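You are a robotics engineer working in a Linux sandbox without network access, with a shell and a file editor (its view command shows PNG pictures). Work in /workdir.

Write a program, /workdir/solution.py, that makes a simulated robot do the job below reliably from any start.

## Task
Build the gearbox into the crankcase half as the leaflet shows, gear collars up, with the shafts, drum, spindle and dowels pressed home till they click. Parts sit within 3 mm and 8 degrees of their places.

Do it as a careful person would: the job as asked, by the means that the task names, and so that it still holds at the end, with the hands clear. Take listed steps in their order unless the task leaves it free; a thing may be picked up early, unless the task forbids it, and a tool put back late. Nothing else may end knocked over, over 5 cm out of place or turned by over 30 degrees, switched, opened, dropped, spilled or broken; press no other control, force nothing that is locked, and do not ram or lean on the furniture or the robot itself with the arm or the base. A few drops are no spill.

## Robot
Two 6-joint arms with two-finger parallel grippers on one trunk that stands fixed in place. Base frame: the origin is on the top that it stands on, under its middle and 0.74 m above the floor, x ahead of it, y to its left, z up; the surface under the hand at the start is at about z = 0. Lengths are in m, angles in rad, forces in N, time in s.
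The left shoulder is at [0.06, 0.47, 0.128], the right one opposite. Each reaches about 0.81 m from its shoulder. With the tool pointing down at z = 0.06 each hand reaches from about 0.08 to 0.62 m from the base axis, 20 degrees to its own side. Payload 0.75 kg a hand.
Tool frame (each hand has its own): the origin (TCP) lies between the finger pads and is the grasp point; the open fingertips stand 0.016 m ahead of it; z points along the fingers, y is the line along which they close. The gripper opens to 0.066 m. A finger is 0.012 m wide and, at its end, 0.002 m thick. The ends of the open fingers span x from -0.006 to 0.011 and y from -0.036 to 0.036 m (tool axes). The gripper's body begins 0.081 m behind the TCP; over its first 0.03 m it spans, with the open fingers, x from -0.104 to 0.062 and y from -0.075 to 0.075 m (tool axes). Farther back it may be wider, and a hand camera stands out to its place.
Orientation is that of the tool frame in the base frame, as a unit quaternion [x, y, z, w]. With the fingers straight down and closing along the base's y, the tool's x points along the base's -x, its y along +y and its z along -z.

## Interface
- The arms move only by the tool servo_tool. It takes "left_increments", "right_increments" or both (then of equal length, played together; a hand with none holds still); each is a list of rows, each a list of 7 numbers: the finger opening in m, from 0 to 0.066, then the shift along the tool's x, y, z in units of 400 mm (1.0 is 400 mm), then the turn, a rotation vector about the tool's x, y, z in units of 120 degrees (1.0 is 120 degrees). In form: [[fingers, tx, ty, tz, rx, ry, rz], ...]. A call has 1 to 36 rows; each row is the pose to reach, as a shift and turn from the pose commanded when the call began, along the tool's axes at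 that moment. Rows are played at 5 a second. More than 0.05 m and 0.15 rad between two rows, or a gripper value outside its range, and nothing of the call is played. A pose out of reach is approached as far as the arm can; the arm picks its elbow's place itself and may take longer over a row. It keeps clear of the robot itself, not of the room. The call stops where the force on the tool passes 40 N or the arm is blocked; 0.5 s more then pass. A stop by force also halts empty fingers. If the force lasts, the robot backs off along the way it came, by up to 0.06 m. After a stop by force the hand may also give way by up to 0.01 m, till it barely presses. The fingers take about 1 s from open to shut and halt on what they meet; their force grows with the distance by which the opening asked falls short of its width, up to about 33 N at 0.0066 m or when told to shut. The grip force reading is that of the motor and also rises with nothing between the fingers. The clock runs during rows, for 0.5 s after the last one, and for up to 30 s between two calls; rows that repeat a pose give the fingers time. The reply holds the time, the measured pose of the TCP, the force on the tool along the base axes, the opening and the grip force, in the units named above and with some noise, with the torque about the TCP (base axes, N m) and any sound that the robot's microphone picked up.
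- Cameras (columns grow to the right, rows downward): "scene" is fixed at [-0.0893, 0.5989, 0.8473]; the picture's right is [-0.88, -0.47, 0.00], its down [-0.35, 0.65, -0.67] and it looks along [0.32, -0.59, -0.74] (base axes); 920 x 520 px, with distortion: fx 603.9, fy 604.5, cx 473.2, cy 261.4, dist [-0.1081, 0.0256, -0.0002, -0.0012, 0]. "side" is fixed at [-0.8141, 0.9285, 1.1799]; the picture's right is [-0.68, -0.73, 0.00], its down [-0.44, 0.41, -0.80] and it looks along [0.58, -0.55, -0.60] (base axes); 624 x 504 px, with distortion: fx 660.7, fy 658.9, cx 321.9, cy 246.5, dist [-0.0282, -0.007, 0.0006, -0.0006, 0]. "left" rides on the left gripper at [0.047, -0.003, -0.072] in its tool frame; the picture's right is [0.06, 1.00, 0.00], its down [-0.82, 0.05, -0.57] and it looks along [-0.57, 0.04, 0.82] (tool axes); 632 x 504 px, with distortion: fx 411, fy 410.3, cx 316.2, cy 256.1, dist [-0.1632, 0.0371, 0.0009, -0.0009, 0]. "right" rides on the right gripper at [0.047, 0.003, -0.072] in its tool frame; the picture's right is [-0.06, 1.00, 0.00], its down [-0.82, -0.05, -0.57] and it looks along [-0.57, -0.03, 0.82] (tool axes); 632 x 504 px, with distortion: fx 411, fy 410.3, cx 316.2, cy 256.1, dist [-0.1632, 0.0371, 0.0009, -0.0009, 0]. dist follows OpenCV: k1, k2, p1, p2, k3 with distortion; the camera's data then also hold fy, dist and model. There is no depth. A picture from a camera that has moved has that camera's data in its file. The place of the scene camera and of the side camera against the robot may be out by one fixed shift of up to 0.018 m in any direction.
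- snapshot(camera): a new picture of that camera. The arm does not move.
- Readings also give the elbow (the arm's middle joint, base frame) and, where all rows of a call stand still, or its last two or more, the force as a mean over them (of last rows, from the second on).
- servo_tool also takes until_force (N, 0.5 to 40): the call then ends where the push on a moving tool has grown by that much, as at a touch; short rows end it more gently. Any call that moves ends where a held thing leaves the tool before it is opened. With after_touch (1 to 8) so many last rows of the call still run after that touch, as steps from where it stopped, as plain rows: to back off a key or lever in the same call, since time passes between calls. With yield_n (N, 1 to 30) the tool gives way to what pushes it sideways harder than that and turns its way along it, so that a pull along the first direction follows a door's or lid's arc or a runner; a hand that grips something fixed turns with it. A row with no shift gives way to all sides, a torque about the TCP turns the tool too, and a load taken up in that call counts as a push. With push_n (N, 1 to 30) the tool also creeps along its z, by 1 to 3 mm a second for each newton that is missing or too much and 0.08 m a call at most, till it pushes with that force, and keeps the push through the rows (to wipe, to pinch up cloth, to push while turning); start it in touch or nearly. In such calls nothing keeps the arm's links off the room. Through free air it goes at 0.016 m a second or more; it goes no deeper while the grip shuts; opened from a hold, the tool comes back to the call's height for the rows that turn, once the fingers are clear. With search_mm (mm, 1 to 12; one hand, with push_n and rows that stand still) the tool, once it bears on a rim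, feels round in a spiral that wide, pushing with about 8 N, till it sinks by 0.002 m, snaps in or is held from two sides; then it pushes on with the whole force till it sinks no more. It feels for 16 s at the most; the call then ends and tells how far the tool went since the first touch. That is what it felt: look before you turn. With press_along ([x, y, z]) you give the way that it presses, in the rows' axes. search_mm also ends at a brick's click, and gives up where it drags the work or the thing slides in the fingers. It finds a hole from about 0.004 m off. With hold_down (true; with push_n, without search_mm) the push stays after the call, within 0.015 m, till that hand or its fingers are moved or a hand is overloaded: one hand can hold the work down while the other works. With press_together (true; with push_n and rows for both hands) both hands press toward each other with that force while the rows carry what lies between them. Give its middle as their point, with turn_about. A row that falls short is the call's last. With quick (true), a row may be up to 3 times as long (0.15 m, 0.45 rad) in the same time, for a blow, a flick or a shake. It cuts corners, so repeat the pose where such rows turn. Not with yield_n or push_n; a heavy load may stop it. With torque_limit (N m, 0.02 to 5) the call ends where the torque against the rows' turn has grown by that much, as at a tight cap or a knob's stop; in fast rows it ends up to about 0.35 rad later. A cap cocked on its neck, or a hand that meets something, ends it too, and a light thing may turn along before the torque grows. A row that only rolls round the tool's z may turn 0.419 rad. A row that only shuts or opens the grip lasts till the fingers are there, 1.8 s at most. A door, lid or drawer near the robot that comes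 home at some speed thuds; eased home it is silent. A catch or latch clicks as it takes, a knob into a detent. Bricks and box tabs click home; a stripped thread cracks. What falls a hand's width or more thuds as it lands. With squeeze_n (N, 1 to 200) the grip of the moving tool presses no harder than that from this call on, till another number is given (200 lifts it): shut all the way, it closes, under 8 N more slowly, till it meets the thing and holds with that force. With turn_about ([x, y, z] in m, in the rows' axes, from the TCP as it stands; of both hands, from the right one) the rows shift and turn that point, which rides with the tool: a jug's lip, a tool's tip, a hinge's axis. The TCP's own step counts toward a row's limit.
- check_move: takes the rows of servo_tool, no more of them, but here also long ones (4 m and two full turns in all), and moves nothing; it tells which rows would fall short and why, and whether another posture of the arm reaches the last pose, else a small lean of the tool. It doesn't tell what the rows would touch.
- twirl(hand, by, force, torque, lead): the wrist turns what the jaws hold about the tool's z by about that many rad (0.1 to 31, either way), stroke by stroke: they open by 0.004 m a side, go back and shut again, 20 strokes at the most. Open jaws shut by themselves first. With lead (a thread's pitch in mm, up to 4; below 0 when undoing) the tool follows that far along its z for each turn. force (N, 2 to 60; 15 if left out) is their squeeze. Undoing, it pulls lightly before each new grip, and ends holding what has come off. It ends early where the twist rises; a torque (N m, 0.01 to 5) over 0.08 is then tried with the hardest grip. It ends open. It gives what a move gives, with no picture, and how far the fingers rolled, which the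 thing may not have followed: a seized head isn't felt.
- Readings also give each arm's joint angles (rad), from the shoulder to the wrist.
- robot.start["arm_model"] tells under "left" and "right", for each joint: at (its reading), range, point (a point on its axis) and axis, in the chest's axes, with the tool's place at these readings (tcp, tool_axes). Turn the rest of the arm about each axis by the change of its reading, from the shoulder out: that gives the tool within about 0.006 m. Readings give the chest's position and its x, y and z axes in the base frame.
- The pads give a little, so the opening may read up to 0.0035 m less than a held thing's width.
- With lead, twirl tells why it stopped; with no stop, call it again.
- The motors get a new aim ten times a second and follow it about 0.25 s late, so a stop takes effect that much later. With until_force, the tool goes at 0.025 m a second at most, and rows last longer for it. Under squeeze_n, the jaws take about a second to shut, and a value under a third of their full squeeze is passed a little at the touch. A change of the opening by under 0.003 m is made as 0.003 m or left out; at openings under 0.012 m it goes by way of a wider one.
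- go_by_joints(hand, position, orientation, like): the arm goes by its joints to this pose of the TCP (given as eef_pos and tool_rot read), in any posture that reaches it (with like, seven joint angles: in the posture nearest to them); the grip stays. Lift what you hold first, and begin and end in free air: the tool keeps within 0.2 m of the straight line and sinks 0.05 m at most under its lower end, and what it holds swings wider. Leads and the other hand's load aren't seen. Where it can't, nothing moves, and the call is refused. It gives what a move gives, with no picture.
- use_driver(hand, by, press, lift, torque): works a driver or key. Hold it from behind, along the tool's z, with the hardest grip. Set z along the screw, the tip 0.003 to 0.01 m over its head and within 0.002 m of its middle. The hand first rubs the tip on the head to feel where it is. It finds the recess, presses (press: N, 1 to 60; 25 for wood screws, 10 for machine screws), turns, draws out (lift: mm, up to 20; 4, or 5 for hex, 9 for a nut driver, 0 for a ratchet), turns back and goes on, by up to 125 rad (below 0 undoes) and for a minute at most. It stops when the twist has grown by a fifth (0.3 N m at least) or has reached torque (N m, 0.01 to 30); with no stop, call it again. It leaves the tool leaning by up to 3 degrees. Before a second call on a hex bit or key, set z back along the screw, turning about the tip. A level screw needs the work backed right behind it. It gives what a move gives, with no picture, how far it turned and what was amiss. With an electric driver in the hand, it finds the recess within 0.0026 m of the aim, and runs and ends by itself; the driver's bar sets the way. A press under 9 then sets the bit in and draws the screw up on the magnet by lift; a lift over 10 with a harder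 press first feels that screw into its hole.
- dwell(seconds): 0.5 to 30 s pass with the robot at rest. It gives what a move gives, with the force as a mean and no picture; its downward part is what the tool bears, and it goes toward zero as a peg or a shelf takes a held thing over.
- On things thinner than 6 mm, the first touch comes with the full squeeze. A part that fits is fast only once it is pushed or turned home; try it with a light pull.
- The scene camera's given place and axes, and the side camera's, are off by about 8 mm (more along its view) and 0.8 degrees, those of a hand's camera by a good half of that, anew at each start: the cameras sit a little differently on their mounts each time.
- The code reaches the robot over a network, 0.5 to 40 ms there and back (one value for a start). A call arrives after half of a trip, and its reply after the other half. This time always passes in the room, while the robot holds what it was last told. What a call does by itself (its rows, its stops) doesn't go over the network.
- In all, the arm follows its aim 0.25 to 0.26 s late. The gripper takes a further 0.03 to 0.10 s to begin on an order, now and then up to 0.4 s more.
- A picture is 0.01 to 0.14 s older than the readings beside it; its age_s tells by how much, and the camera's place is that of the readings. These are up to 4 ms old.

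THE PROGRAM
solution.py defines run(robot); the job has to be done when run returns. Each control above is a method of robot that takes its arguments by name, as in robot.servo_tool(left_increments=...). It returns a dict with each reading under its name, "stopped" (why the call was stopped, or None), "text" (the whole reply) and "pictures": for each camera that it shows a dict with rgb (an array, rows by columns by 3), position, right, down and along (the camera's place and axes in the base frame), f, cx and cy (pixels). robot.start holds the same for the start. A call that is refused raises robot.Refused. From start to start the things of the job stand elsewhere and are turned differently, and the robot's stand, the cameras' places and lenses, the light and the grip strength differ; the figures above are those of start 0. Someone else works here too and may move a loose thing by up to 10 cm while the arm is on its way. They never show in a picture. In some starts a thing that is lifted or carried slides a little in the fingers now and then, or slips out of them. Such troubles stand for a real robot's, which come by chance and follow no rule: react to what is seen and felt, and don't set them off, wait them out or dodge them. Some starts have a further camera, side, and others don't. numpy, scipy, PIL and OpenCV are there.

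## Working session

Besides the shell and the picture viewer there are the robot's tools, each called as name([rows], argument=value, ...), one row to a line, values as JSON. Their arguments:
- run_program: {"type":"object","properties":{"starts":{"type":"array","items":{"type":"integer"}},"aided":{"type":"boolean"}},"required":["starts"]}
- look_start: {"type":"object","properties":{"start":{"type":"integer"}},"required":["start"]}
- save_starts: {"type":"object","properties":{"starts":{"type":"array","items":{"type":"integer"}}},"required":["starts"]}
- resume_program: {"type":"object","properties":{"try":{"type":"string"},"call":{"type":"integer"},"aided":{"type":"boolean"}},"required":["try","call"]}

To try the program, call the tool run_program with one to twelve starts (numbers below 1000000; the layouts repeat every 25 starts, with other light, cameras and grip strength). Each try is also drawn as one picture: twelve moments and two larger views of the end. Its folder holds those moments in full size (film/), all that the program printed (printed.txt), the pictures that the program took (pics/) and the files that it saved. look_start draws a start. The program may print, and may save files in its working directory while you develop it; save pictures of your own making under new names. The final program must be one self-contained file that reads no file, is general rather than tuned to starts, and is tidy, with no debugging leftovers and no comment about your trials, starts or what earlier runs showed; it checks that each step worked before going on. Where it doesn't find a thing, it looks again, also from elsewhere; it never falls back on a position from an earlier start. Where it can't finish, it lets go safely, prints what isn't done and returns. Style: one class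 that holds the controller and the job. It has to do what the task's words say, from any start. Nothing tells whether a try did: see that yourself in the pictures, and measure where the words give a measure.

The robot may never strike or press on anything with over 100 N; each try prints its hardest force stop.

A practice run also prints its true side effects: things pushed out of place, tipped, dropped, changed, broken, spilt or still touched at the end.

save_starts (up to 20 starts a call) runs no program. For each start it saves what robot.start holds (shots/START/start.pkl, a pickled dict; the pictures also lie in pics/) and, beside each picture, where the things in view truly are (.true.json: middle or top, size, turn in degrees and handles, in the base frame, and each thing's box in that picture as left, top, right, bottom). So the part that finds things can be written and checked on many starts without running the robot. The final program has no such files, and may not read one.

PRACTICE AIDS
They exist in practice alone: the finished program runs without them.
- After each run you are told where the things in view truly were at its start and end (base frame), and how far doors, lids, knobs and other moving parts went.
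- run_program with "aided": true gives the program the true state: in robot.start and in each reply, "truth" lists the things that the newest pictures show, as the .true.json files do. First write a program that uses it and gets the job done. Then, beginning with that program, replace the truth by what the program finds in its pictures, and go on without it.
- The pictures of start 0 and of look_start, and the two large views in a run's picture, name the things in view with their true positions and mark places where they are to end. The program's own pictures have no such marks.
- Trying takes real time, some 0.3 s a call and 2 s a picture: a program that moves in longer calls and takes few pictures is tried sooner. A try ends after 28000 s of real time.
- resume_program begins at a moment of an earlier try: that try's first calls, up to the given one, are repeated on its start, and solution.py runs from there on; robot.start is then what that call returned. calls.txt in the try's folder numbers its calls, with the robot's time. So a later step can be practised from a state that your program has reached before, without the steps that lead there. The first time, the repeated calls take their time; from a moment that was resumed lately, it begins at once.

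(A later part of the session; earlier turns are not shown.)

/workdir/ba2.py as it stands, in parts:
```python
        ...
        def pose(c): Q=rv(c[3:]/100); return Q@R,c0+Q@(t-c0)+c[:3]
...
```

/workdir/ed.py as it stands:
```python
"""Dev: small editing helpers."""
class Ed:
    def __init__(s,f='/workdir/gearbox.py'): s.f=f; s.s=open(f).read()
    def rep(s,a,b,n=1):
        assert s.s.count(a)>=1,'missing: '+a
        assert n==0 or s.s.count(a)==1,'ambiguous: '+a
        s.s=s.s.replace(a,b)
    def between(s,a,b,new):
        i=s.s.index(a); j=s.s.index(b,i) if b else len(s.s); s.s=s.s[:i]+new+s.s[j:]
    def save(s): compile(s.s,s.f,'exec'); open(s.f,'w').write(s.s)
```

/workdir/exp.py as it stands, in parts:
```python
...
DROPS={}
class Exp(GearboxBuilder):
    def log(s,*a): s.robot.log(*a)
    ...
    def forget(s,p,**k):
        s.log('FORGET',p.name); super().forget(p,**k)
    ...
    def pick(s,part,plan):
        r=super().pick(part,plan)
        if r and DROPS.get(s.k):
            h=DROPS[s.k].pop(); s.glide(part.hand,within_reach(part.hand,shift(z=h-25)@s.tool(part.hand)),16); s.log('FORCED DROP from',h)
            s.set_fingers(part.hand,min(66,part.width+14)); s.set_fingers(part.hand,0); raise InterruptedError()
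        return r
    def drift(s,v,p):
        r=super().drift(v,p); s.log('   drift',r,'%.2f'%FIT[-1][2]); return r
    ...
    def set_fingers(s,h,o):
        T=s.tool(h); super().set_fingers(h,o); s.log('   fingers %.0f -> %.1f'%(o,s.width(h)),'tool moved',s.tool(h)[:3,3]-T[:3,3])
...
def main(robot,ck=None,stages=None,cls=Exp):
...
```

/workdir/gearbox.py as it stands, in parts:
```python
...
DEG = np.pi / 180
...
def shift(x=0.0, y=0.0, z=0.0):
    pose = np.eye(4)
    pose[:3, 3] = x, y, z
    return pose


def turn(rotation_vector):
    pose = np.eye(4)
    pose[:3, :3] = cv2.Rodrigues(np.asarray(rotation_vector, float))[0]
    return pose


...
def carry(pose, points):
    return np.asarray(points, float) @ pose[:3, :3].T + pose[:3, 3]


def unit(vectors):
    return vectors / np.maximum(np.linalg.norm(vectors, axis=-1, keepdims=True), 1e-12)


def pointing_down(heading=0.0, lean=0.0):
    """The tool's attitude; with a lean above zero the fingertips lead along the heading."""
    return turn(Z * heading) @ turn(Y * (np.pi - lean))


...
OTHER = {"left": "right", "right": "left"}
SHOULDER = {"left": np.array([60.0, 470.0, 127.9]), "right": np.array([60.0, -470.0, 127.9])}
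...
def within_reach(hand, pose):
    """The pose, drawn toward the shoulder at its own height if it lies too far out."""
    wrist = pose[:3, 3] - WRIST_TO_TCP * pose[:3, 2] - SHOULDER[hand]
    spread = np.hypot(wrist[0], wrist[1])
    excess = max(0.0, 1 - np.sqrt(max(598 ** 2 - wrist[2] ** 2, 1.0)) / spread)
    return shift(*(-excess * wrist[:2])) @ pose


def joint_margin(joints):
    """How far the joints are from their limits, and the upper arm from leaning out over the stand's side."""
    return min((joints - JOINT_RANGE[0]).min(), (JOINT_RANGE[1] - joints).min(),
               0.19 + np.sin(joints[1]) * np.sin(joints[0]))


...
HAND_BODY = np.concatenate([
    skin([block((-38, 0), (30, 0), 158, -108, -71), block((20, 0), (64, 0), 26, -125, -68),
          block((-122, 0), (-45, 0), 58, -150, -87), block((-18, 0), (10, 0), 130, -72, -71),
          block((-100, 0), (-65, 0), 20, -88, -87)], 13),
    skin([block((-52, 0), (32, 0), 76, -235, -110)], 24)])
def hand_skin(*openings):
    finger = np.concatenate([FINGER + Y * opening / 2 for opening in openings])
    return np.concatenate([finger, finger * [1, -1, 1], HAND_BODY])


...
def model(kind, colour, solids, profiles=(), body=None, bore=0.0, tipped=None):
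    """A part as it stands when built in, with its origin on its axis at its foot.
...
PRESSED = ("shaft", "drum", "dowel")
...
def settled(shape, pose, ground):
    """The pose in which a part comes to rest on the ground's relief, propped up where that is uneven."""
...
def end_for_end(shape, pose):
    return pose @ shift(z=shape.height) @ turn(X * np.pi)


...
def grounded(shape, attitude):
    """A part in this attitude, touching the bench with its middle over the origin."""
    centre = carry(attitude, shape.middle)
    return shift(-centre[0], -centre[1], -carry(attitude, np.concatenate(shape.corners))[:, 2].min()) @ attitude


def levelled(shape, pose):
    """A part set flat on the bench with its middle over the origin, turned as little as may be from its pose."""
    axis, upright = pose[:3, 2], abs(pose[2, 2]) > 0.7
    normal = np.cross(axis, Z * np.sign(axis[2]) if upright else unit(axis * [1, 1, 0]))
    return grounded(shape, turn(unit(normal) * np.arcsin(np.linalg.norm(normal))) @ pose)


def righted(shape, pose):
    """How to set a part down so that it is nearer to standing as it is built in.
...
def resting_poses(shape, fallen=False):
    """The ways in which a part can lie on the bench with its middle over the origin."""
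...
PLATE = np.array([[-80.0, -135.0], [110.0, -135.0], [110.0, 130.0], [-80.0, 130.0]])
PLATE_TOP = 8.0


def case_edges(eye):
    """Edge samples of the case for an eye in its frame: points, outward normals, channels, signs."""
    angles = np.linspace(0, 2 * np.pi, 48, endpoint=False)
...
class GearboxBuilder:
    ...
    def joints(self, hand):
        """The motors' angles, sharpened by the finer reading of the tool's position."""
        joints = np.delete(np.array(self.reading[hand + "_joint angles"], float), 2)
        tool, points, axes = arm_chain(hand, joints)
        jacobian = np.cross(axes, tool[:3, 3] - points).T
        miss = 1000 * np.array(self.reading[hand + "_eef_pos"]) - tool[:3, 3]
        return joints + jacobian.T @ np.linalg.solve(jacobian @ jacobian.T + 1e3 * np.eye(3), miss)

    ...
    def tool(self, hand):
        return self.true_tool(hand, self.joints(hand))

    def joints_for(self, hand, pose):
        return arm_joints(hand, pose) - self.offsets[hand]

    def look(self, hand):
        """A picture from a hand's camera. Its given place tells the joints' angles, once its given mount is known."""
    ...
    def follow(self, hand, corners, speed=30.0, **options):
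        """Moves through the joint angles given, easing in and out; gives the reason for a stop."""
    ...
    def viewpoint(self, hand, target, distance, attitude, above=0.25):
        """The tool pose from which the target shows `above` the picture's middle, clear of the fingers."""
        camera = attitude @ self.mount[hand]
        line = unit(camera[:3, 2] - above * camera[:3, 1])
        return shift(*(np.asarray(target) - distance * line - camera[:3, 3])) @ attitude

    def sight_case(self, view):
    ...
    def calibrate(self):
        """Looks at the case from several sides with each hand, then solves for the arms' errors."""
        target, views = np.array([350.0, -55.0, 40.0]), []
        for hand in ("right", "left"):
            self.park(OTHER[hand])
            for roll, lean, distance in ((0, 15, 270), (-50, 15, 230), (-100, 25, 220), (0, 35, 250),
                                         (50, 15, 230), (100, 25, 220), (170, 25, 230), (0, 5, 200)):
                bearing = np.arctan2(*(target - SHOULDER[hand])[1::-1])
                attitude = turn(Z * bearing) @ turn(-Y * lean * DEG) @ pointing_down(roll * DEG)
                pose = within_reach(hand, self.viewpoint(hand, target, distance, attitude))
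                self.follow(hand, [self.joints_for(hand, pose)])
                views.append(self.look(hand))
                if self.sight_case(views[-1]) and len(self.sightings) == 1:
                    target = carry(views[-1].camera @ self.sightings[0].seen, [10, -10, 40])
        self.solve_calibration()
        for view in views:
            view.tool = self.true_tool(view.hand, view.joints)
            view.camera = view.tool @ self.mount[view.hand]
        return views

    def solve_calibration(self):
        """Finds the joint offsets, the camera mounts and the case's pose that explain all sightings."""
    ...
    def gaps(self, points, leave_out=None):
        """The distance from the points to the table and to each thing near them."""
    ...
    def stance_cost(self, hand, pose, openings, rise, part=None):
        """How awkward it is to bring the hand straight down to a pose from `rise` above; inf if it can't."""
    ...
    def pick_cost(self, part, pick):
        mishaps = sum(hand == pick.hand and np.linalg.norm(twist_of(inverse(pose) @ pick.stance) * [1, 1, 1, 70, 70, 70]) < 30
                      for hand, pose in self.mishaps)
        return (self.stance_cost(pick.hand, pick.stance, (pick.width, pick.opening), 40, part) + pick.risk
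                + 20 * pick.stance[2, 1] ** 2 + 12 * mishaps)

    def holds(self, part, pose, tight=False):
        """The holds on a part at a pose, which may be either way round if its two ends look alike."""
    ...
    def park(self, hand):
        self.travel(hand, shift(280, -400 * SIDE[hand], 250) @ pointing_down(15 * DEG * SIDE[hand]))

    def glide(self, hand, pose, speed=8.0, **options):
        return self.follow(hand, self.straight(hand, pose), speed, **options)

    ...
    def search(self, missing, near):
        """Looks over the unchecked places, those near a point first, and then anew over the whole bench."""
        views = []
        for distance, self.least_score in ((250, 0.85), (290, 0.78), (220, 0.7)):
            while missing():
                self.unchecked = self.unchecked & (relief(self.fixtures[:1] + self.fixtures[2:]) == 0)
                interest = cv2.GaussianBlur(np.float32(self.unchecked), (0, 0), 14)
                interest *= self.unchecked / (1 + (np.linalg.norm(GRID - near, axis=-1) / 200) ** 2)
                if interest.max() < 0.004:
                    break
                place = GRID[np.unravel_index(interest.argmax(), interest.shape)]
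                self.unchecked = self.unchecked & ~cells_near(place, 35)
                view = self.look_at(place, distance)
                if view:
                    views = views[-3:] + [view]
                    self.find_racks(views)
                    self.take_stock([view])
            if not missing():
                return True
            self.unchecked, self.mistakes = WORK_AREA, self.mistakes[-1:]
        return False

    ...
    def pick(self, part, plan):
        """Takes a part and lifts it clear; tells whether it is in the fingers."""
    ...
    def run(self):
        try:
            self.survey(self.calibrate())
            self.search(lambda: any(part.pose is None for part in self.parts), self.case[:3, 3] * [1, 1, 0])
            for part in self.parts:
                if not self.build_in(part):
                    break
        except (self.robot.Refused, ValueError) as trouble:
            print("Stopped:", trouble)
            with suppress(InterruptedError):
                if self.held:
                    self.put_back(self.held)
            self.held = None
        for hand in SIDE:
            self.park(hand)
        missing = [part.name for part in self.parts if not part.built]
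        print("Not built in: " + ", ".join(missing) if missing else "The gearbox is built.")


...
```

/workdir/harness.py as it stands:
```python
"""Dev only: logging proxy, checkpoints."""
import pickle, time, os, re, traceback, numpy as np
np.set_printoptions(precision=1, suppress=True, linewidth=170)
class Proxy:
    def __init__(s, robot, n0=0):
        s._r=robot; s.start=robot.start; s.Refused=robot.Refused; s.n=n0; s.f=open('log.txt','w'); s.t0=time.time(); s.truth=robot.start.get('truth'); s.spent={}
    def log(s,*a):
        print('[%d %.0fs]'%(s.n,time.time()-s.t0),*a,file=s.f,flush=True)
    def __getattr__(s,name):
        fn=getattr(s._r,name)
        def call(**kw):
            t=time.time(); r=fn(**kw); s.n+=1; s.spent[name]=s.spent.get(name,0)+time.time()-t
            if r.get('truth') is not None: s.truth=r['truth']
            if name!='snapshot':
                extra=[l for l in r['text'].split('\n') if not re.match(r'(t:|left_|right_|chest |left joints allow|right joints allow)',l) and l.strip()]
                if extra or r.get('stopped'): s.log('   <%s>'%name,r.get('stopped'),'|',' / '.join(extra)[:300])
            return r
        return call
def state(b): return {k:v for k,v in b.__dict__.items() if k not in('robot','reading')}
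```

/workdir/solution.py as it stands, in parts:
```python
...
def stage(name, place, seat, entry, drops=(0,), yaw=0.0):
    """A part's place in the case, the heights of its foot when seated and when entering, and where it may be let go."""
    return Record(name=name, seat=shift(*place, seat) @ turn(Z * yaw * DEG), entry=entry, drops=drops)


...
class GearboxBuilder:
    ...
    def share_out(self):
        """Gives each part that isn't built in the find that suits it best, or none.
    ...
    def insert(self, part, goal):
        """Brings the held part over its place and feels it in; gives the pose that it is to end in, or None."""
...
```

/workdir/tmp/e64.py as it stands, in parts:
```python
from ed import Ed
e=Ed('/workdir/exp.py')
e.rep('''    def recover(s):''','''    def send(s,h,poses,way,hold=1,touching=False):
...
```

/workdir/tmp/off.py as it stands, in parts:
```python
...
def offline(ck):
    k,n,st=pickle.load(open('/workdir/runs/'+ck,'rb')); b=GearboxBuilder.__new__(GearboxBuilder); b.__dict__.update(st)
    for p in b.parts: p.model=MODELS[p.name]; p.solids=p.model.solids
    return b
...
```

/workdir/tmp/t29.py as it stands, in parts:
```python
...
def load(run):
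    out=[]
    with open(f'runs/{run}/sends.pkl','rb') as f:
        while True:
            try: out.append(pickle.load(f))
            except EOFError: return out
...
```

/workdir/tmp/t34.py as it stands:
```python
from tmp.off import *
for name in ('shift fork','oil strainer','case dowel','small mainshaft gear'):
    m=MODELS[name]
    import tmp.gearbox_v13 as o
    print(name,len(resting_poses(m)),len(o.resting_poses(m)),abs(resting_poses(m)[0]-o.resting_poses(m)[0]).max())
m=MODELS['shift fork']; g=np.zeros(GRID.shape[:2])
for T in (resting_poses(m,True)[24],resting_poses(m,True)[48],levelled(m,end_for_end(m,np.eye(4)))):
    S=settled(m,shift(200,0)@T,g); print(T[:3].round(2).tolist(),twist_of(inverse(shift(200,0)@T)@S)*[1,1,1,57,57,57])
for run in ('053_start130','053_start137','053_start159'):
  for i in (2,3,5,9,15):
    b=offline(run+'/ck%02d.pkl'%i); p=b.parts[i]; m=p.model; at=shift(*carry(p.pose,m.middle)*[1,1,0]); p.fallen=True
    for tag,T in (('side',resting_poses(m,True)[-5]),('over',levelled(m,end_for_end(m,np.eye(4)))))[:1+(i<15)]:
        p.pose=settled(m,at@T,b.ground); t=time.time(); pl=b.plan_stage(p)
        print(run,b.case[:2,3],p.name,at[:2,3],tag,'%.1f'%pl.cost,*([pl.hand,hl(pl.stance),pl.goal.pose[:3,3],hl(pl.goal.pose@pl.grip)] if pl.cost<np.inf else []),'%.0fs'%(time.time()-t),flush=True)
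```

```bash
cd /workdir; cat > tmp/t35.py <<'EOF'
from tmp.off import *
def why(b,hand,pose,openings,rise,part):
    j,r=b.joints_for(hand,pose),b.joints_for(hand,shift(z=rise)@pose)
    if min(joint_margin(j),joint_margin(r))<0.04: return 'joints'
    pts=carry(pose,hand_skin(*openings))
    if pts[-len(HAND_BODY):,2].min()<2: return 'body floor'
    if pts[:,2].min()<0.5: return 'tips %.0f'%pts[:,2].min()
    return 'gap' if b.gaps(pts,part)[1:].min(initial=9)<0.4 else 'ok'
from collections import Counter
for run in ('053_start130','053_start159'):
  for i in (3,5,15):
    b=offline(run+'/ck%02d.pkl'%i); p=b.parts[i]; m=p.model; at=shift(*carry(p.pose,m.middle)*[1,1,0]); p.fallen=True
    for tag,T in (('side',resting_poses(m,True)[-5]),('over',levelled(m,end_for_end(m,np.eye(4)))))[:1+(i<15)]:
        p.pose=settled(m,at@T,b.ground); picks=b.holds(p,p.pose); rest=righted(m,p.pose)
        print(run,p.name,tag,len(picks),Counter(why(b,k.hand,k.stance,(k.width,k.opening),40,p) for k in picks))
        ok=[k for k in picks if b.pick_cost(p,k)<np.inf]
        print('   ',[(hl(k.stance)[1],hl(rest@k.grip)[1],round(carry(rest@k.grip,hand_skin(k.width))[:,2].min(),1)) for k in ok if (rest@k.grip)[2,2]<-0.45][:14])
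EOF
python -m tmp.t35
```

```text
053_start130 small mainshaft gear side 58 Counter({'ok': 37, 'body floor': 16, 'gap': 5})
    [(30, -60, np.float64(-55.2)), (35, -55, np.float64(-42.6)), (40, -50, np.float64(-29.7)), (45, -45, np.float64(-16.4)), (50, -40, np.float64(-6.5))]
053_start130 small mainshaft gear over 844 Counter({'ok': 620, 'body floor': 171, 'gap': 51, 'joints': 2})
    [(30, -60, np.float64(-47.1)), (35, -55, np.float64(-34.4)), (40, -50, np.float64(-21.6)), (45, -45, np.float64(-8.5)), (50, -40, np.float64(1.0)), (55, -35, np.float64(0.1)), (-40, 50, np.float64(0.7)), (-35, 55, np.float64(1.4)), (-30, 60, np.float64(-3.0)), (30, -60, np.float64(-47.1)), (35, -55, np.float64(-34.4)), (40, -50, np.float64(-21.6)), (45, -45, np.float64(-8.5)), (50, -40, np.float64(1.0))]
053_start130 shift fork side 68 Counter({'ok': 30, 'body floor': 21, 'gap': 14, 'joints': 3})
    []
053_start130 shift fork over 40 Counter({'ok': 31, 'body floor': 5, 'gap': 4})
    []
053_start130 kick pinion side 43 Counter({'ok': 17, 'body floor': 15, 'joints': 11})
    []
053_start159 small mainshaft gear side 59 Counter({'gap': 31, 'body floor': 12, 'ok': 12, 'joints': 4})
    [(-30, 60, np.float64(-11.0)), (30, -60, np.float64(-55.2)), (55, -35, np.float64(-7.4)), (60, -30, np.float64(-8.7))]
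053_start159 small mainshaft gear over 886 Counter({'gap': 606, 'ok': 143, 'body floor': 111, 'joints': 26})
    [(30, -60, np.float64(-47.1)), (-30, 60, np.float64(-3.0)), (30, -60, np.float64(-47.1)), (55, -35, np.float64(0.1)), (-30, 60, np.float64(-3.0)), (30, -60, np.float64(-47.1)), (30, -60, np.float64(-47.1)), (-30, 60, np.float64(-3.0)), (30, -60, np.float64(-47.1)), (35, -55, np.float64(-34.4)), (40, -50, np.float64(-21.6)), (45, -45, np.float64(-8.5)), (-40, 50, np.float64(0.7)), (-35, 55, np.float64(1.4))]
053_start159 shift fork side 32 Counter({'ok': 12, 'gap': 9, 'body floor': 9, 'joints': 2})
    []
053_start159 shift fork over 31 Counter({'gap': 14, 'ok': 11, 'body floor': 5, 'joints': 1})
    [(40, -59, np.float64(-13.3)), (45, -54, np.float64(-0.7)), (50, -49, np.float64(11.7)), (55, -44, np.float64(23.9))]
053_start159 kick pinion side 32 Counter({'ok': 21, 'body floor': 8, 'gap': 3})
    [(-35, 55, np.float64(-6.6)), (-30, 60, np.float64(-11.0)), (30, -60, np.float64(-55.2)), (35, -55, np.float64(-42.6)), (40, -50, np.float64(-29.7)), (45, -45, np.float64(-16.4)), (50, -40, np.float64(-6.5))]
```

```bash
cd /workdir; diff tmp/gearbox_v13.py gearbox.py
```

```text
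229c229
< def model(kind, colour, solids, profiles=(), body=None, bore=0.0):
---
> def model(kind, colour, solids, profiles=(), body=None, bore=0.0, tipped=None):
233c233
<     which can be seen through within the radius `bore`.
---
>     which can be seen through within the radius `bore`. When tipped over, it may look like another model.
237,238c237,238
<     return Record(kind=kind, colour=colour, solids=np.array(solids), skin=points, corners=corners,
<                   body=np.array(body or solids), bore=bore, profiles=profiles, middle=((points.min(0) + points.max(0)) / 2).round(),
---
>     return Record(kind=kind, colour=colour, solids=np.array(solids), skin=points, corners=corners, profiles=profiles,
>                   body=np.array(body or solids), bore=bore, tipped=tipped, middle=((points.min(0) + points.max(0)) / 2).round(),
251a252,257
> def tipped_gear(radius, *collar):
>     """A gear as it shows from its side or from below."""
>     solids = [disc(radius + 1.8, 0, 10), *collar]
>     return model("gear", STEEL, solids, rings((7.6, 0), (7.6, solids[-1][7]), *((solid[5], z) for solid in solids for z in solid[6:])))
> 
> 
255,256c261,262
<     return model("gear", STEEL, [disc(radius, 0, 10), collar],
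<                  rings((7.6, height), (12, height), (12, 10), (radius + 1.8, 10), *grooves), [collar])
---
>     profiles = rings((7.6, height), (12, height), (12, 10), (radius + 1.8, 10), *grooves)
>     return model("gear", STEEL, [disc(radius, 0, 10), collar], profiles, [collar], tipped=tipped_gear(radius, collar))
284c290,291
<     "kick pinion": model("gear", BROWN, [disc(14.5, 0, 10)], [*rings((7.6, 10)), PINION_PROFILE], [disc(12.6, 0, 10)]),
---
>     "kick pinion": model("gear", BROWN, [disc(14.5, 0, 10)], [*rings((7.6, 10)), PINION_PROFILE], [disc(12.6, 0, 10)],
>                          tipped=tipped_gear(14.5)),
287c294
<                         [*rings((5.3, 16), (8, 16), (8, 0)), FORK_PROFILE], [disc(8, 0, 16)]),
---
>                         [*rings((5.3, 16), (8, 16), (8, 0), (5.3, 0)), FORK_PROFILE], [disc(8, 0, 16)]),
400a408
>     shape = shape.tipped if pose[2, 2] < 0.7 and shape.tipped else shape
419c427,428
<         points += [rim + Z * top, rim[facing] + Z * bottom]
---
>         near, far = (top, bottom) if eye[2] > bottom else (bottom, top)
>         points += [rim + Z * near, rim[facing] + Z * far]
635c644
<     points = carry(pose, radii[:, None, None] * np.c_[np.cos(angles), np.sin(angles), 0 * angles] + Z * 10)
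---
>     points = carry(pose, radii[:, None, None] * np.c_[np.cos(angles), np.sin(angles), 0 * angles] + Z * 10 * (pose[2, 2] > 0))
658a668,673
> def grounded(shape, attitude):
>     """A part in this attitude, touching the bench with its middle over the origin."""
>     centre = carry(attitude, shape.middle)
>     return shift(-centre[0], -centre[1], -carry(attitude, np.concatenate(shape.corners))[:, 2].min()) @ attitude
> 
> 
663,665c678
<     rest = turn(unit(normal) * np.arcsin(np.linalg.norm(normal))) @ shift(*-pose[:3, 3]) @ pose
<     centre = carry(rest, shape.middle)
<     return shift(-centre[0], -centre[1], -carry(rest, np.concatenate(shape.corners))[:, 2].min()) @ rest
---
>     return grounded(shape, turn(unit(normal) * np.arcsin(np.linalg.norm(normal))) @ pose)
668,671c681,682
< def look_alikes(shape, pose):
<     """The poses of a lying part that have much the same silhouette."""
<     about_middle = shift(*shape.middle) @ turn(Y * 90 * DEG) @ shift(*-shape.middle)
<     return [pose] + {"shaft": [end_for_end(shape, pose)], "strainer": [pose @ about_middle]}.get(shape.kind, [])
---
> def righted(shape, pose):
>     """How to set a part down so that it is nearer to standing as it is built in.
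672a684,688
>     A gear that is upside down goes on its rim first, and a fork on its prongs, from where it topples upright.
>     """
>     if shape.kind in PRESSED:
>         return levelled(shape, pose)
>     return grounded(shape, turn(Y * (pose[2, 2] < -0.7) * (65 if shape.kind == "fork" else 90) * DEG))
674c690,699
< def resting_poses(shape):
---
> 
> def look_alikes(shape, pose, fallen):
>     """The poses of a resting part that have much the same silhouette."""
>     if shape.kind == "strainer":
>         return [pose, pose @ shift(*shape.middle) @ turn(Y * 90 * DEG) @ shift(*-shape.middle)]
>     lopsided = shape.kind == "shaft" or fallen and shape.kind in ("gear", "fork") and shape.colour != BROWN
>     return [pose, end_for_end(shape, pose)][:1 + lopsided]
> 
> 
> def resting_poses(shape, fallen=False):
676,680c701,709
<     spins = [turn(Z * angle) for angle in np.arange(0, 180 if shape.kind in ("dowel", "drum") else 360, 15) * DEG]
<     if shape.kind in ("gear", "washer", "fork"):
<         return [spin @ shift(-shape.middle[0]) for spin in spins[:None if shape.kind == "fork" else 1]]
<     side = shift(z=shape.radius or 2.5) @ turn(Y * 90 * DEG) @ turn(Z * 90 * DEG) @ shift(z=-shape.height / 2)
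<     return [spin @ side for spin in spins]
---
>     spins = [turn(Z * angle) for angle in np.arange(0, 360 if shape.kind in ("shaft", "fork", "strainer") else 180, 15) * DEG]
>     on_side = turn(Y * 90 * DEG) @ turn(Z * 90 * DEG)
>     if shape.kind == "fork":
>         ways = [np.eye(4)] + [on_side @ turn(Z * roll * DEG) for roll in (13, 167) if fallen]
>     elif shape.kind in ("gear", "washer"):
>         return [np.eye(4)] + [spin @ grounded(shape, on_side) for spin in spins if fallen and shape.kind == "gear"]
>     else:
>         ways = [on_side]
>     return [spin @ grounded(shape, way) for way in ways for spin in spins]
1089a1119
>         square = np.arctan2(pose[1, 0], pose[0, 0]) + np.array([0, np.pi])
1092c1122,1123
<             spans = {"drum": [(52, -5, 9, 30, lengthwise), (40, -4, 9, 30, lengthwise), (40, 7.5, 15, 56, lengthwise + np.pi / 2)],
---
>             spans = {"gear": [(5, -4, 4, 2 * shape.radius, lengthwise)], "fork": [(13, -5, 5, 16, lengthwise)],
>                      "drum": [(52, -5, 9, 30, lengthwise), (40, -4, 9, 30, lengthwise), (40, 7.5, 15, 56, lengthwise + np.pi / 2)],
1096c1127,1130
<             rolls = (0, -13, 13, -26, 26) if shape.kind == "drum" or tight and shape.radius else rolls
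---
>             rolls = (0, -13, 13, -26, 26) if shape.kind == "drum" or tight and shape.kind in PRESSED else rolls
>         elif axis[2] < 0:
>             leans = np.arange(-60, 61, 5) * DEG
>             spans = {"gear": [(5, -4, 5, 2 * shape.radius, square)], "fork": [(7, -5, 5, 16, square)]}
1098d1131
<             square = np.arctan2(pose[1, 0], pose[0, 0]) + np.array([0, np.pi])
1128,1129c1161,1166
<         alike = part.model.kind == "dowel" and not part.ends_known or part.model.kind == "strainer" and pose[2, 2] < 0.7
<         return [pick for way in [pose, end_for_end(part.model, pose)][:1 + alike] for pick in self.picks(part, way, tight)]
---
>         kind, ways = part.model.kind, [pose]
>         if pose[2, 2] < 0.7 and (kind == "strainer" or kind == "dowel" and not part.ends_known):
>             ways = [pose, end_for_end(part.model, pose)]
>         elif kind == "gear" and pose[2, 2] < -0.7:
>             ways = [pose @ turn(Z * spin) for spin in np.arange(0, 180, 10) * DEG]
>         return [pick for way in ways for pick in self.picks(part, way, tight)]
1187,1188c1224,1226
<         best, rest = Record(cost=np.inf), np.eye(4) if part.model.kind == "strainer" else levelled(part.model, part.pose)
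<         picks = [(self.pick_cost(part, pick), pick) for pick in picks if (rest @ pick.grip)[2, 2] < -0.6]
---
>         best, rest = Record(cost=np.inf), righted(part.model, part.pose)
>         after = grounded(part.model, np.eye(4)) if part.model.kind == "fork" else rest
>         picks = [(self.pick_cost(part, pick), pick) for pick in picks if (rest @ pick.grip)[2, 2] < -0.45]
1190c1228
<         for place in self.free_places(part.pose)[:30:2] if picks else ():
---
>         for place in self.free_places(part.pose)[:60:2] if picks else ():
1192c1230,1231
<                 stop = Record(pose=shift(*place) @ turn(Z * angle) @ rest, drops=(0.5,), spins=1, entry=None, above=50, known={})
---
>                 spot = shift(*place) @ turn(Z * angle)
>                 stop = Record(pose=spot @ rest, drops=(0.5,), spins=1, entry=None, above=50, known={})
1195c1234
<                     cost += self.plan(part, self.holds(part, stop.pose), goal).cost
---
>                     cost += self.plan(part, self.holds(part, spot @ after), goal).cost
1224c1263
<         if part.pose[2, 2] < -0.7:
---
>         if part.pose[2, 2] < -0.7 and part.model.kind == "dowel":
1230c1269
<         if direct.cost > 15 and part.pose[2, 3] < 30 and (part.pose[2, 2] < 0.7 or part.model.kind in ("gear", "fork")):
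---
>         if direct.cost > 15 and not self.in_case(part.model, part.pose) and (part.pose[2, 2] < 0.7 or part.model.kind in ("gear", "fork")):
1366a1406
>         fallen = {part.name for part in self.parts if part.fallen and not part.built}
1370,1371c1410,1412
<                 guesses.append((*max((match_silhouette(views[0], shape, floor @ pose, 45 if shape.kind == "shaft" else 20) for pose in resting_poses(shape)),
<                                      key=lambda match: match[0]), name))
---
>                 matches = [match_silhouette(views[0], shape, floor @ pose, 45 if shape.kind == "shaft" else 20)
>                            for pose in resting_poses(shape, name in fallen)]
>                 guesses.append((*max(matches, key=lambda match: match[0]), name))
1374c1415
<             for pose in look_alikes(shape, guess) if fit > 0.25 else ():
---
>             for pose in look_alikes(shape, guess, name in fallen) if fit > 0.25 else ():
1382c1423
<                     score += 0.7 * teeth_fit(open_views, shape, pose) - 0.55 if shape.colour == STEEL else 0.3
---
>                     score += 0.7 * teeth_fit(open_views, shape, pose) - 0.55 if shape.colour == STEEL and abs(pose[2, 2]) > 0.7 else 0.3
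1614c1655,1658
<         self.remember(part, pose)
---
>         if part.model.kind == "fork" and pose[2, 2] < 0.7:
>             self.forget(part)
>         else:
>             self.remember(part, pose)
```

```bash
cd /workdir; cat > tmp/t36.py <<'EOF'
from tmp.off import *
from collections import Counter
c=Counter()
for f in sorted(glob.glob('runs/0[45]*/ck00.pkl')):
    try: k,n,st=pickle.load(open(f,'rb'))
    except Exception as e: continue
    s=st['sightings']; c[(sum(x.hand=='right' for x in s),sum(x.hand=='left' for x in s))]+=1
print(c)
EOF
python -m tmp.t36
```

```text
Counter({(8, 8): 19, (8, 7): 12, (7, 8): 8, (7, 7): 2})
```

```bash
cd /workdir; cat > tmp/e67.py <<'EOF'
from ed import Ed
e=Ed()
e.between('def righted(shape, pose):','def look_alikes','''def righted(shape, pose):
    """How to set a part down so that it comes nearer to standing as it is built in, and how it then rests.

    A gear or fork that has tipped over is let go aslant and topples; a gear that is upside down goes on its rim first.
    """
    if shape.kind in PRESSED:
        return [levelled(shape, pose)] * 2
    up, slant = pose[2, :3], 30 * (pose[2, 2] < 0.7 and shape.kind != "strainer")
    if pose[2, 2] < -0.7 and shape.kind != "strainer":
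        up, slant = -X, 65 if shape.kind == "fork" else 90
    aslant = grounded(shape, turn(unit(np.cross(up, Z)) * slant * DEG))
    return aslant, aslant if slant == 90 else grounded(shape, np.eye(4))


''')
e.rep('''        best, rest = Record(cost=np.inf), righted(part.model, part.pose)
        after = grounded(part.model, np.eye(4)) if part.model.kind == "fork" else rest
''','''        best, (rest, after) = Record(cost=np.inf), righted(part.model, part.pose)
''')
e.rep('drops=(0.5,), spins=1, entry=None','drops=(0.5, 3), spins=1, entry=None')
e.rep('''        if part.model.kind == "fork" and pose[2, 2] < 0.7:
            self.forget(part)
''','''        if 0.3 < pose[2, 2] < 0.9:
            self.forget(part)
''')
e.between('''        target, views = np.array([350.0, -55.0, 40.0]), []''','''        self.solve_calibration()''','''        views = []
        for hand in ("right", "left"):
            self.park(OTHER[hand])
            for count, (lookout, (roll, lean, distance)) in enumerate(product(LOOKOUTS, CASE_VIEWS)):
                if count >= len(CASE_VIEWS) and sum(sighting.hand == hand for sighting in self.sightings) > 4:
                    break
                target = np.r_[lookout, 40] if self.case is None else carry(self.case, [10, -10, 40])
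                bearing = np.arctan2(*(target - SHOULDER[hand])[1::-1])
                attitude = turn(Z * bearing) @ turn(-Y * lean * DEG) @ pointing_down(roll * DEG)
                self.follow(hand, [self.joints_for(hand, within_reach(hand, self.viewpoint(hand, target, distance, attitude)))])
                views.append(self.look(hand))
                if self.sight_case(views[-1]) and self.case is None:
                    self.case = views[-1].camera @ self.sightings[0].seen
            else:
                raise LookupError("the case isn't in clear sight")
''')
e.rep('''PLATE_TOP = 8.0
''','''PLATE_TOP = 8.0
LOOKOUTS = ((350, -55), (330, 130), (330, -230), (200, 0))
# The hand's roll and lean, and the camera's distance, for each view of the case.
CASE_VIEWS = ((0, 15, 270), (-50, 15, 230), (-100, 25, 220), (0, 35, 250), (50, 15, 230), (100, 25, 220), (170, 25, 230), (0, 5, 200))
''')
e.rep('except (self.robot.Refused, ValueError)','except (self.robot.Refused, LookupError, ValueError)')
e.save()
e=Ed('/workdir/exp.py')
e.between('''        if r and DROPS.get(s.k):''','''    def drift(''','''        if r and DROPS.get(s.k) and DROPS[s.k][-1]!='T':
            h=DROPS[s.k].pop(); h,tilt=h if isinstance(h,tuple) else (h,0); hand=part.hand
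            s.glide(hand,within_reach(hand,shift(z=h-25)@s.tool(hand)),16)
            if tilt:
                T=s.tool(hand); c=T[:3,3]; opts=[shift(*c)@turn(turn(Z*a)[:3,0]*tilt*DEG)@shift(*-c)@T for a in np.arange(0,6.28,.4)]
                s.glide(hand,min(opts,key=lambda P:s.stance_cost(hand,P,(30,),0,part)+abs(s.joints_for(hand,P)-s.joints(hand)).sum()),16)
            s.drop_now(part,(h,tilt))
        return r
    def drop_now(s,part,why):
        s.log('FORCED DROP',why); s.set_fingers(part.hand,min(66,part.width+14)); s.set_fingers(part.hand,0); raise InterruptedError()
    def hover(s,part,pose):
        if DROPS.get(s.k): DROPS[s.k].pop(); s.drop_now(part,'over target')
        return super().hover(part,pose)
''')
e.save()
EOF
python -m tmp.e67; sed -i 's/^for name in.*/for name in ():/' tmp/t34.py; python -m tmp.t34
```

```text
[[-0.0, -0.0, 1.0, -8.0], [0.97, -0.22, 0.0, -19.49], [0.22, 0.97, 0.0, 7.97]] [-0.  -0.2  0.   0.  -0.  -0. ]
[[-0.0, 0.0, 1.0, -8.0], [-0.97, -0.22, 0.0, 19.49], [0.22, -0.97, 0.0, 7.97]] [-0.   0.2  0.  -0.  -0.  -0. ]
[[1.0, 0.0, 0.0, -20.0], [0.0, -1.0, -0.0, 0.0], [0.0, 0.0, -1.0, 16.0]] [  3.   -0.   -1.9  -0.  -16.   -0. ]
053_start130 [380.2  -0.6] largest countershaft gear [ 439.7 -388.4] side 5.5 right (-75, 60) [380.1 -40.6  39.9] (90, -30) 3s
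053_start130 [380.2  -0.6] largest countershaft gear [ 439.7 -388.4] over 10.1 right (110, -30) [ 446.1 -385.1   29. ] (140, 60) 7s
053_start130 [380.2  -0.6] small mainshaft gear [339.3 313.8] side 6.2 left (-75, 40) [380.2  -0.6  55.9] (90, -50) 3s
053_start130 [380.2  -0.6] small mainshaft gear [339.3 313.8] over inf 1s
053_start130 [380.2  -0.6] shift fork [287.5 185.5] side 12.9 left (-75, -20) [257.4  51.2   4. ] (-117, 40) 23s
053_start130 [380.2  -0.6] shift fork [287.5 185.5] over inf 0s
053_start130 [380.2  -0.6] large mainshaft gear [107.7  56.6] side 14.1 left (-103, 50) [380.2  -0.6  87.9] (90, -40) 1s
053_start130 [380.2  -0.6] large mainshaft gear [107.7  56.6] over 11.7 left (20, -35) [241.   65.9  21. ] (-100, 55) 9s
053_start130 [380.2  -0.6] kick pinion [177.3 170.7] side 11.3 left (-75, 20) [200.  -97.5   7.2] (90, -40) 18s
053_start137 [332.5 -98.5] largest countershaft gear [ 328.3 -406.3] side 5.8 right (-75, 60) [ 332.7 -138.5   39.8] (90, -30) 5s
053_start137 [332.5 -98.5] largest countershaft gear [ 328.3 -406.3] over 10.6 right (90, -30) [ 281.4 -347.9   29. ] (100, 60) 10s
053_start137 [332.5 -98.5] small mainshaft gear [192.8  32. ] side 11.2 left (-75, 30) [332.5 -98.5  55.8] (90, -60) 1s
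053_start137 [332.5 -98.5] small mainshaft gear [192.8  32. ] over inf 2s
053_start137 [332.5 -98.5] shift fork [538.1 269.5] side 11.2 left (-75, -5) [173.4  45.8   4. ] (-137, 55) 2s
053_start137 [332.5 -98.5] shift fork [538.1 269.5] over 10.5 left (180, -40) [175.7  60.   42.6] (180, 59) 2s
053_start137 [332.5 -98.5] large mainshaft gear [169.2 235. ] side inf 1s
053_start137 [332.5 -98.5] large mainshaft gear [169.2 235. ] over 11.5 left (10, -35) [239.  214.1  21. ] (80, 55) 11s
053_start137 [332.5 -98.5] kick pinion [546.1 154.8] side 10.9 left (105, -25) [160.   22.5   7.2] (-90, 35) 12s
053_start159 [327.8   1.6] largest countershaft gear [ 288.8 -304.1] side 5.6 right (-75, 60) [327.6 -38.4  40.1] (90, -30) 4s
053_start159 [327.8   1.6] largest countershaft gear [ 288.8 -304.1] over 9.6 right (80, -30) [ 281.4 -267.9   29. ] (100, 60) 6s
053_start159 [327.8   1.6] small mainshaft gear [225.4  53.3] side 15.0 left (-75, 30) [327.8   1.6  56.1] (90, -60) 12s
053_start159 [327.8   1.6] small mainshaft gear [225.4  53.3] over 22.3 left (-60, 55) [236.  213.1  13. ] (-120, -35) 11s
053_start159 [327.8   1.6] shift fork [589.  272.1] side inf 0s
053_start159 [327.8   1.6] shift fork [589.  272.1] over 10.8 left (0, 55) [172.   70.1  42.6] (40, -44) 1s
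053_start159 [327.8   1.6] large mainshaft gear [292.3 310. ] side 7.5 left (-75, 25) [327.8   1.6  88.1] (90, -65) 4s
053_start159 [327.8   1.6] large mainshaft gear [292.3 310. ] over 11.9 left (10, -35) [203.  225.2  21. ] (-120, 55) 5s
053_start159 [327.8   1.6] kick pinion [479.3  86. ] side 10.8 left (105, -25) [160.   22.5   7.2] (-90, 35) 16s
```

```bash
cd /workdir; cat > tmp/e68.py <<'EOF'
from ed import Ed
e=Ed()
e.rep('if (rest @ pick.grip)[2, 2] < -0.45]','if carry(rest @ pick.grip, HAND_BODY)[:, 2].min() > 0]')
e.save()
EOF
python -m tmp.e68; python -m tmp.t34 | tail -27
```

```text
053_start130 [380.2  -0.6] largest countershaft gear [ 439.7 -388.4] side 5.5 right (-75, 60) [380.1 -40.6  39.9] (90, -30) 4s
053_start130 [380.2  -0.6] largest countershaft gear [ 439.7 -388.4] over 10.1 right (110, -30) [ 446.1 -385.1   29. ] (140, 60) 8s
053_start130 [380.2  -0.6] small mainshaft gear [339.3 313.8] side 6.2 left (-75, 40) [380.2  -0.6  55.9] (90, -50) 3s
053_start130 [380.2  -0.6] small mainshaft gear [339.3 313.8] over 10.4 left (-170, 55) [236.  293.1  13. ] (-120, -35) 9s
053_start130 [380.2  -0.6] shift fork [287.5 185.5] side 12.9 left (-75, -20) [257.4  51.2   4. ] (-117, 40) 24s
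053_start130 [380.2  -0.6] shift fork [287.5 185.5] over 14.1 left (180, -30) [242.7  75.5  42.6] (-100, 69) 14s
053_start130 [380.2  -0.6] large mainshaft gear [107.7  56.6] side 14.1 left (-103, 50) [380.2  -0.6  87.9] (90, -40) 1s
053_start130 [380.2  -0.6] large mainshaft gear [107.7  56.6] over 11.7 left (20, -35) [241.   65.9  21. ] (-100, 55) 9s
053_start130 [380.2  -0.6] kick pinion [177.3 170.7] side 11.3 left (-75, 20) [200.  -97.5   7.2] (90, -40) 17s
053_start137 [332.5 -98.5] largest countershaft gear [ 328.3 -406.3] side 5.8 right (-75, 60) [ 332.7 -138.5   39.8] (90, -30) 5s
053_start137 [332.5 -98.5] largest countershaft gear [ 328.3 -406.3] over 10.6 right (90, -30) [ 281.4 -347.9   29. ] (100, 60) 11s
053_start137 [332.5 -98.5] small mainshaft gear [192.8  32. ] side 11.2 left (-75, 30) [332.5 -98.5  55.8] (90, -60) 1s
053_start137 [332.5 -98.5] small mainshaft gear [192.8  32. ] over 10.7 left (70, -40) [288. 220.  13.] (180, 50) 9s
053_start137 [332.5 -98.5] shift fork [538.1 269.5] side 11.2 left (-75, -5) [173.4  45.8   4. ] (-137, 55) 2s
053_start137 [332.5 -98.5] shift fork [538.1 269.5] over 10.5 left (180, -40) [175.7  60.   42.6] (180, 59) 2s
053_start137 [332.5 -98.5] large mainshaft gear [169.2 235. ] side inf 1s
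053_start137 [332.5 -98.5] large mainshaft gear [169.2 235. ] over 11.5 left (-150, 55) [237.  214.8  21. ] (-120, -35) 11s
053_start137 [332.5 -98.5] kick pinion [546.1 154.8] side 10.9 left (105, -25) [160.   22.5   7.2] (-90, 35) 12s
053_start159 [327.8   1.6] largest countershaft gear [ 288.8 -304.1] side 5.6 right (-75, 60) [327.6 -38.4  40.1] (90, -30) 4s
053_start159 [327.8   1.6] largest countershaft gear [ 288.8 -304.1] over 9.6 right (80, -30) [ 281.4 -267.9   29. ] (100, 60) 6s
053_start159 [327.8   1.6] small mainshaft gear [225.4  53.3] side 15.0 left (-75, 30) [327.8   1.6  56.1] (90, -60) 11s
053_start159 [327.8   1.6] small mainshaft gear [225.4  53.3] over 22.3 left (-60, 55) [236.  213.1  13. ] (-120, -35) 8s
053_start159 [327.8   1.6] shift fork [589.  272.1] side inf 0s
053_start159 [327.8   1.6] shift fork [589.  272.1] over 10.8 left (0, 55) [172.   70.1  42.6] (40, -44) 1s
053_start159 [327.8   1.6] large mainshaft gear [292.3 310. ] side 7.5 left (-75, 25) [327.8   1.6  88.1] (90, -65) 3s
053_start159 [327.8   1.6] large mainshaft gear [292.3 310. ] over 11.9 left (10, -35) [203.  225.2  21. ] (-120, 55) 7s
053_start159 [327.8   1.6] kick pinion [479.3  86. ] side 10.8 left (105, -25) [160.   22.5   7.2] (-90, 35) 16s
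```

```bash
cd /workdir; cat >> exp.py <<'EOF'
class GiveUp(Exception): pass
class Limited(Exp):
    def look_at(s,*a):
        s.looks=getattr(s,'looks',-99)+1
        if s.looks>14: raise GiveUp()
        v=super().look_at(*a)
        if getattr(s,'k',None) is not None:
            s.log('   TRUTH',[(np.round(1000*np.array(t['centre'])),t.get('tilt')) for t in s.robot.truth or [] if t['name']==s.parts[s.k].name])
        return v
    def build_in(s,part):
        s.looks=0
        try: return super().build_in(part)
        except GiveUp:
            s.log('STAGE',s.k,part.name,'FAILED'); part.built=True; part.pose=s.case@part.stage.seat; s.unchecked=s.unchecked&False; s.share_out(); return False
EOF
cat > tmp/dropwrap.py <<'EOF'
import sys; sys.path.insert(0,'/workdir')
from exp import *
def run(robot):
    for k in range(2,13): DROPS[k]=[(130,50)]
    DROPS[15]=[(130,50)]
    main(robot,None,range(0,16),Limited)
EOF
cp tmp/dropwrap.py solution.py; (for i in $(seq 1 200); do free -m | sed -n 2p; uptime; sleep 30; done > tmp/mem.txt 2>&1 &)
```

```text
(no output)
```

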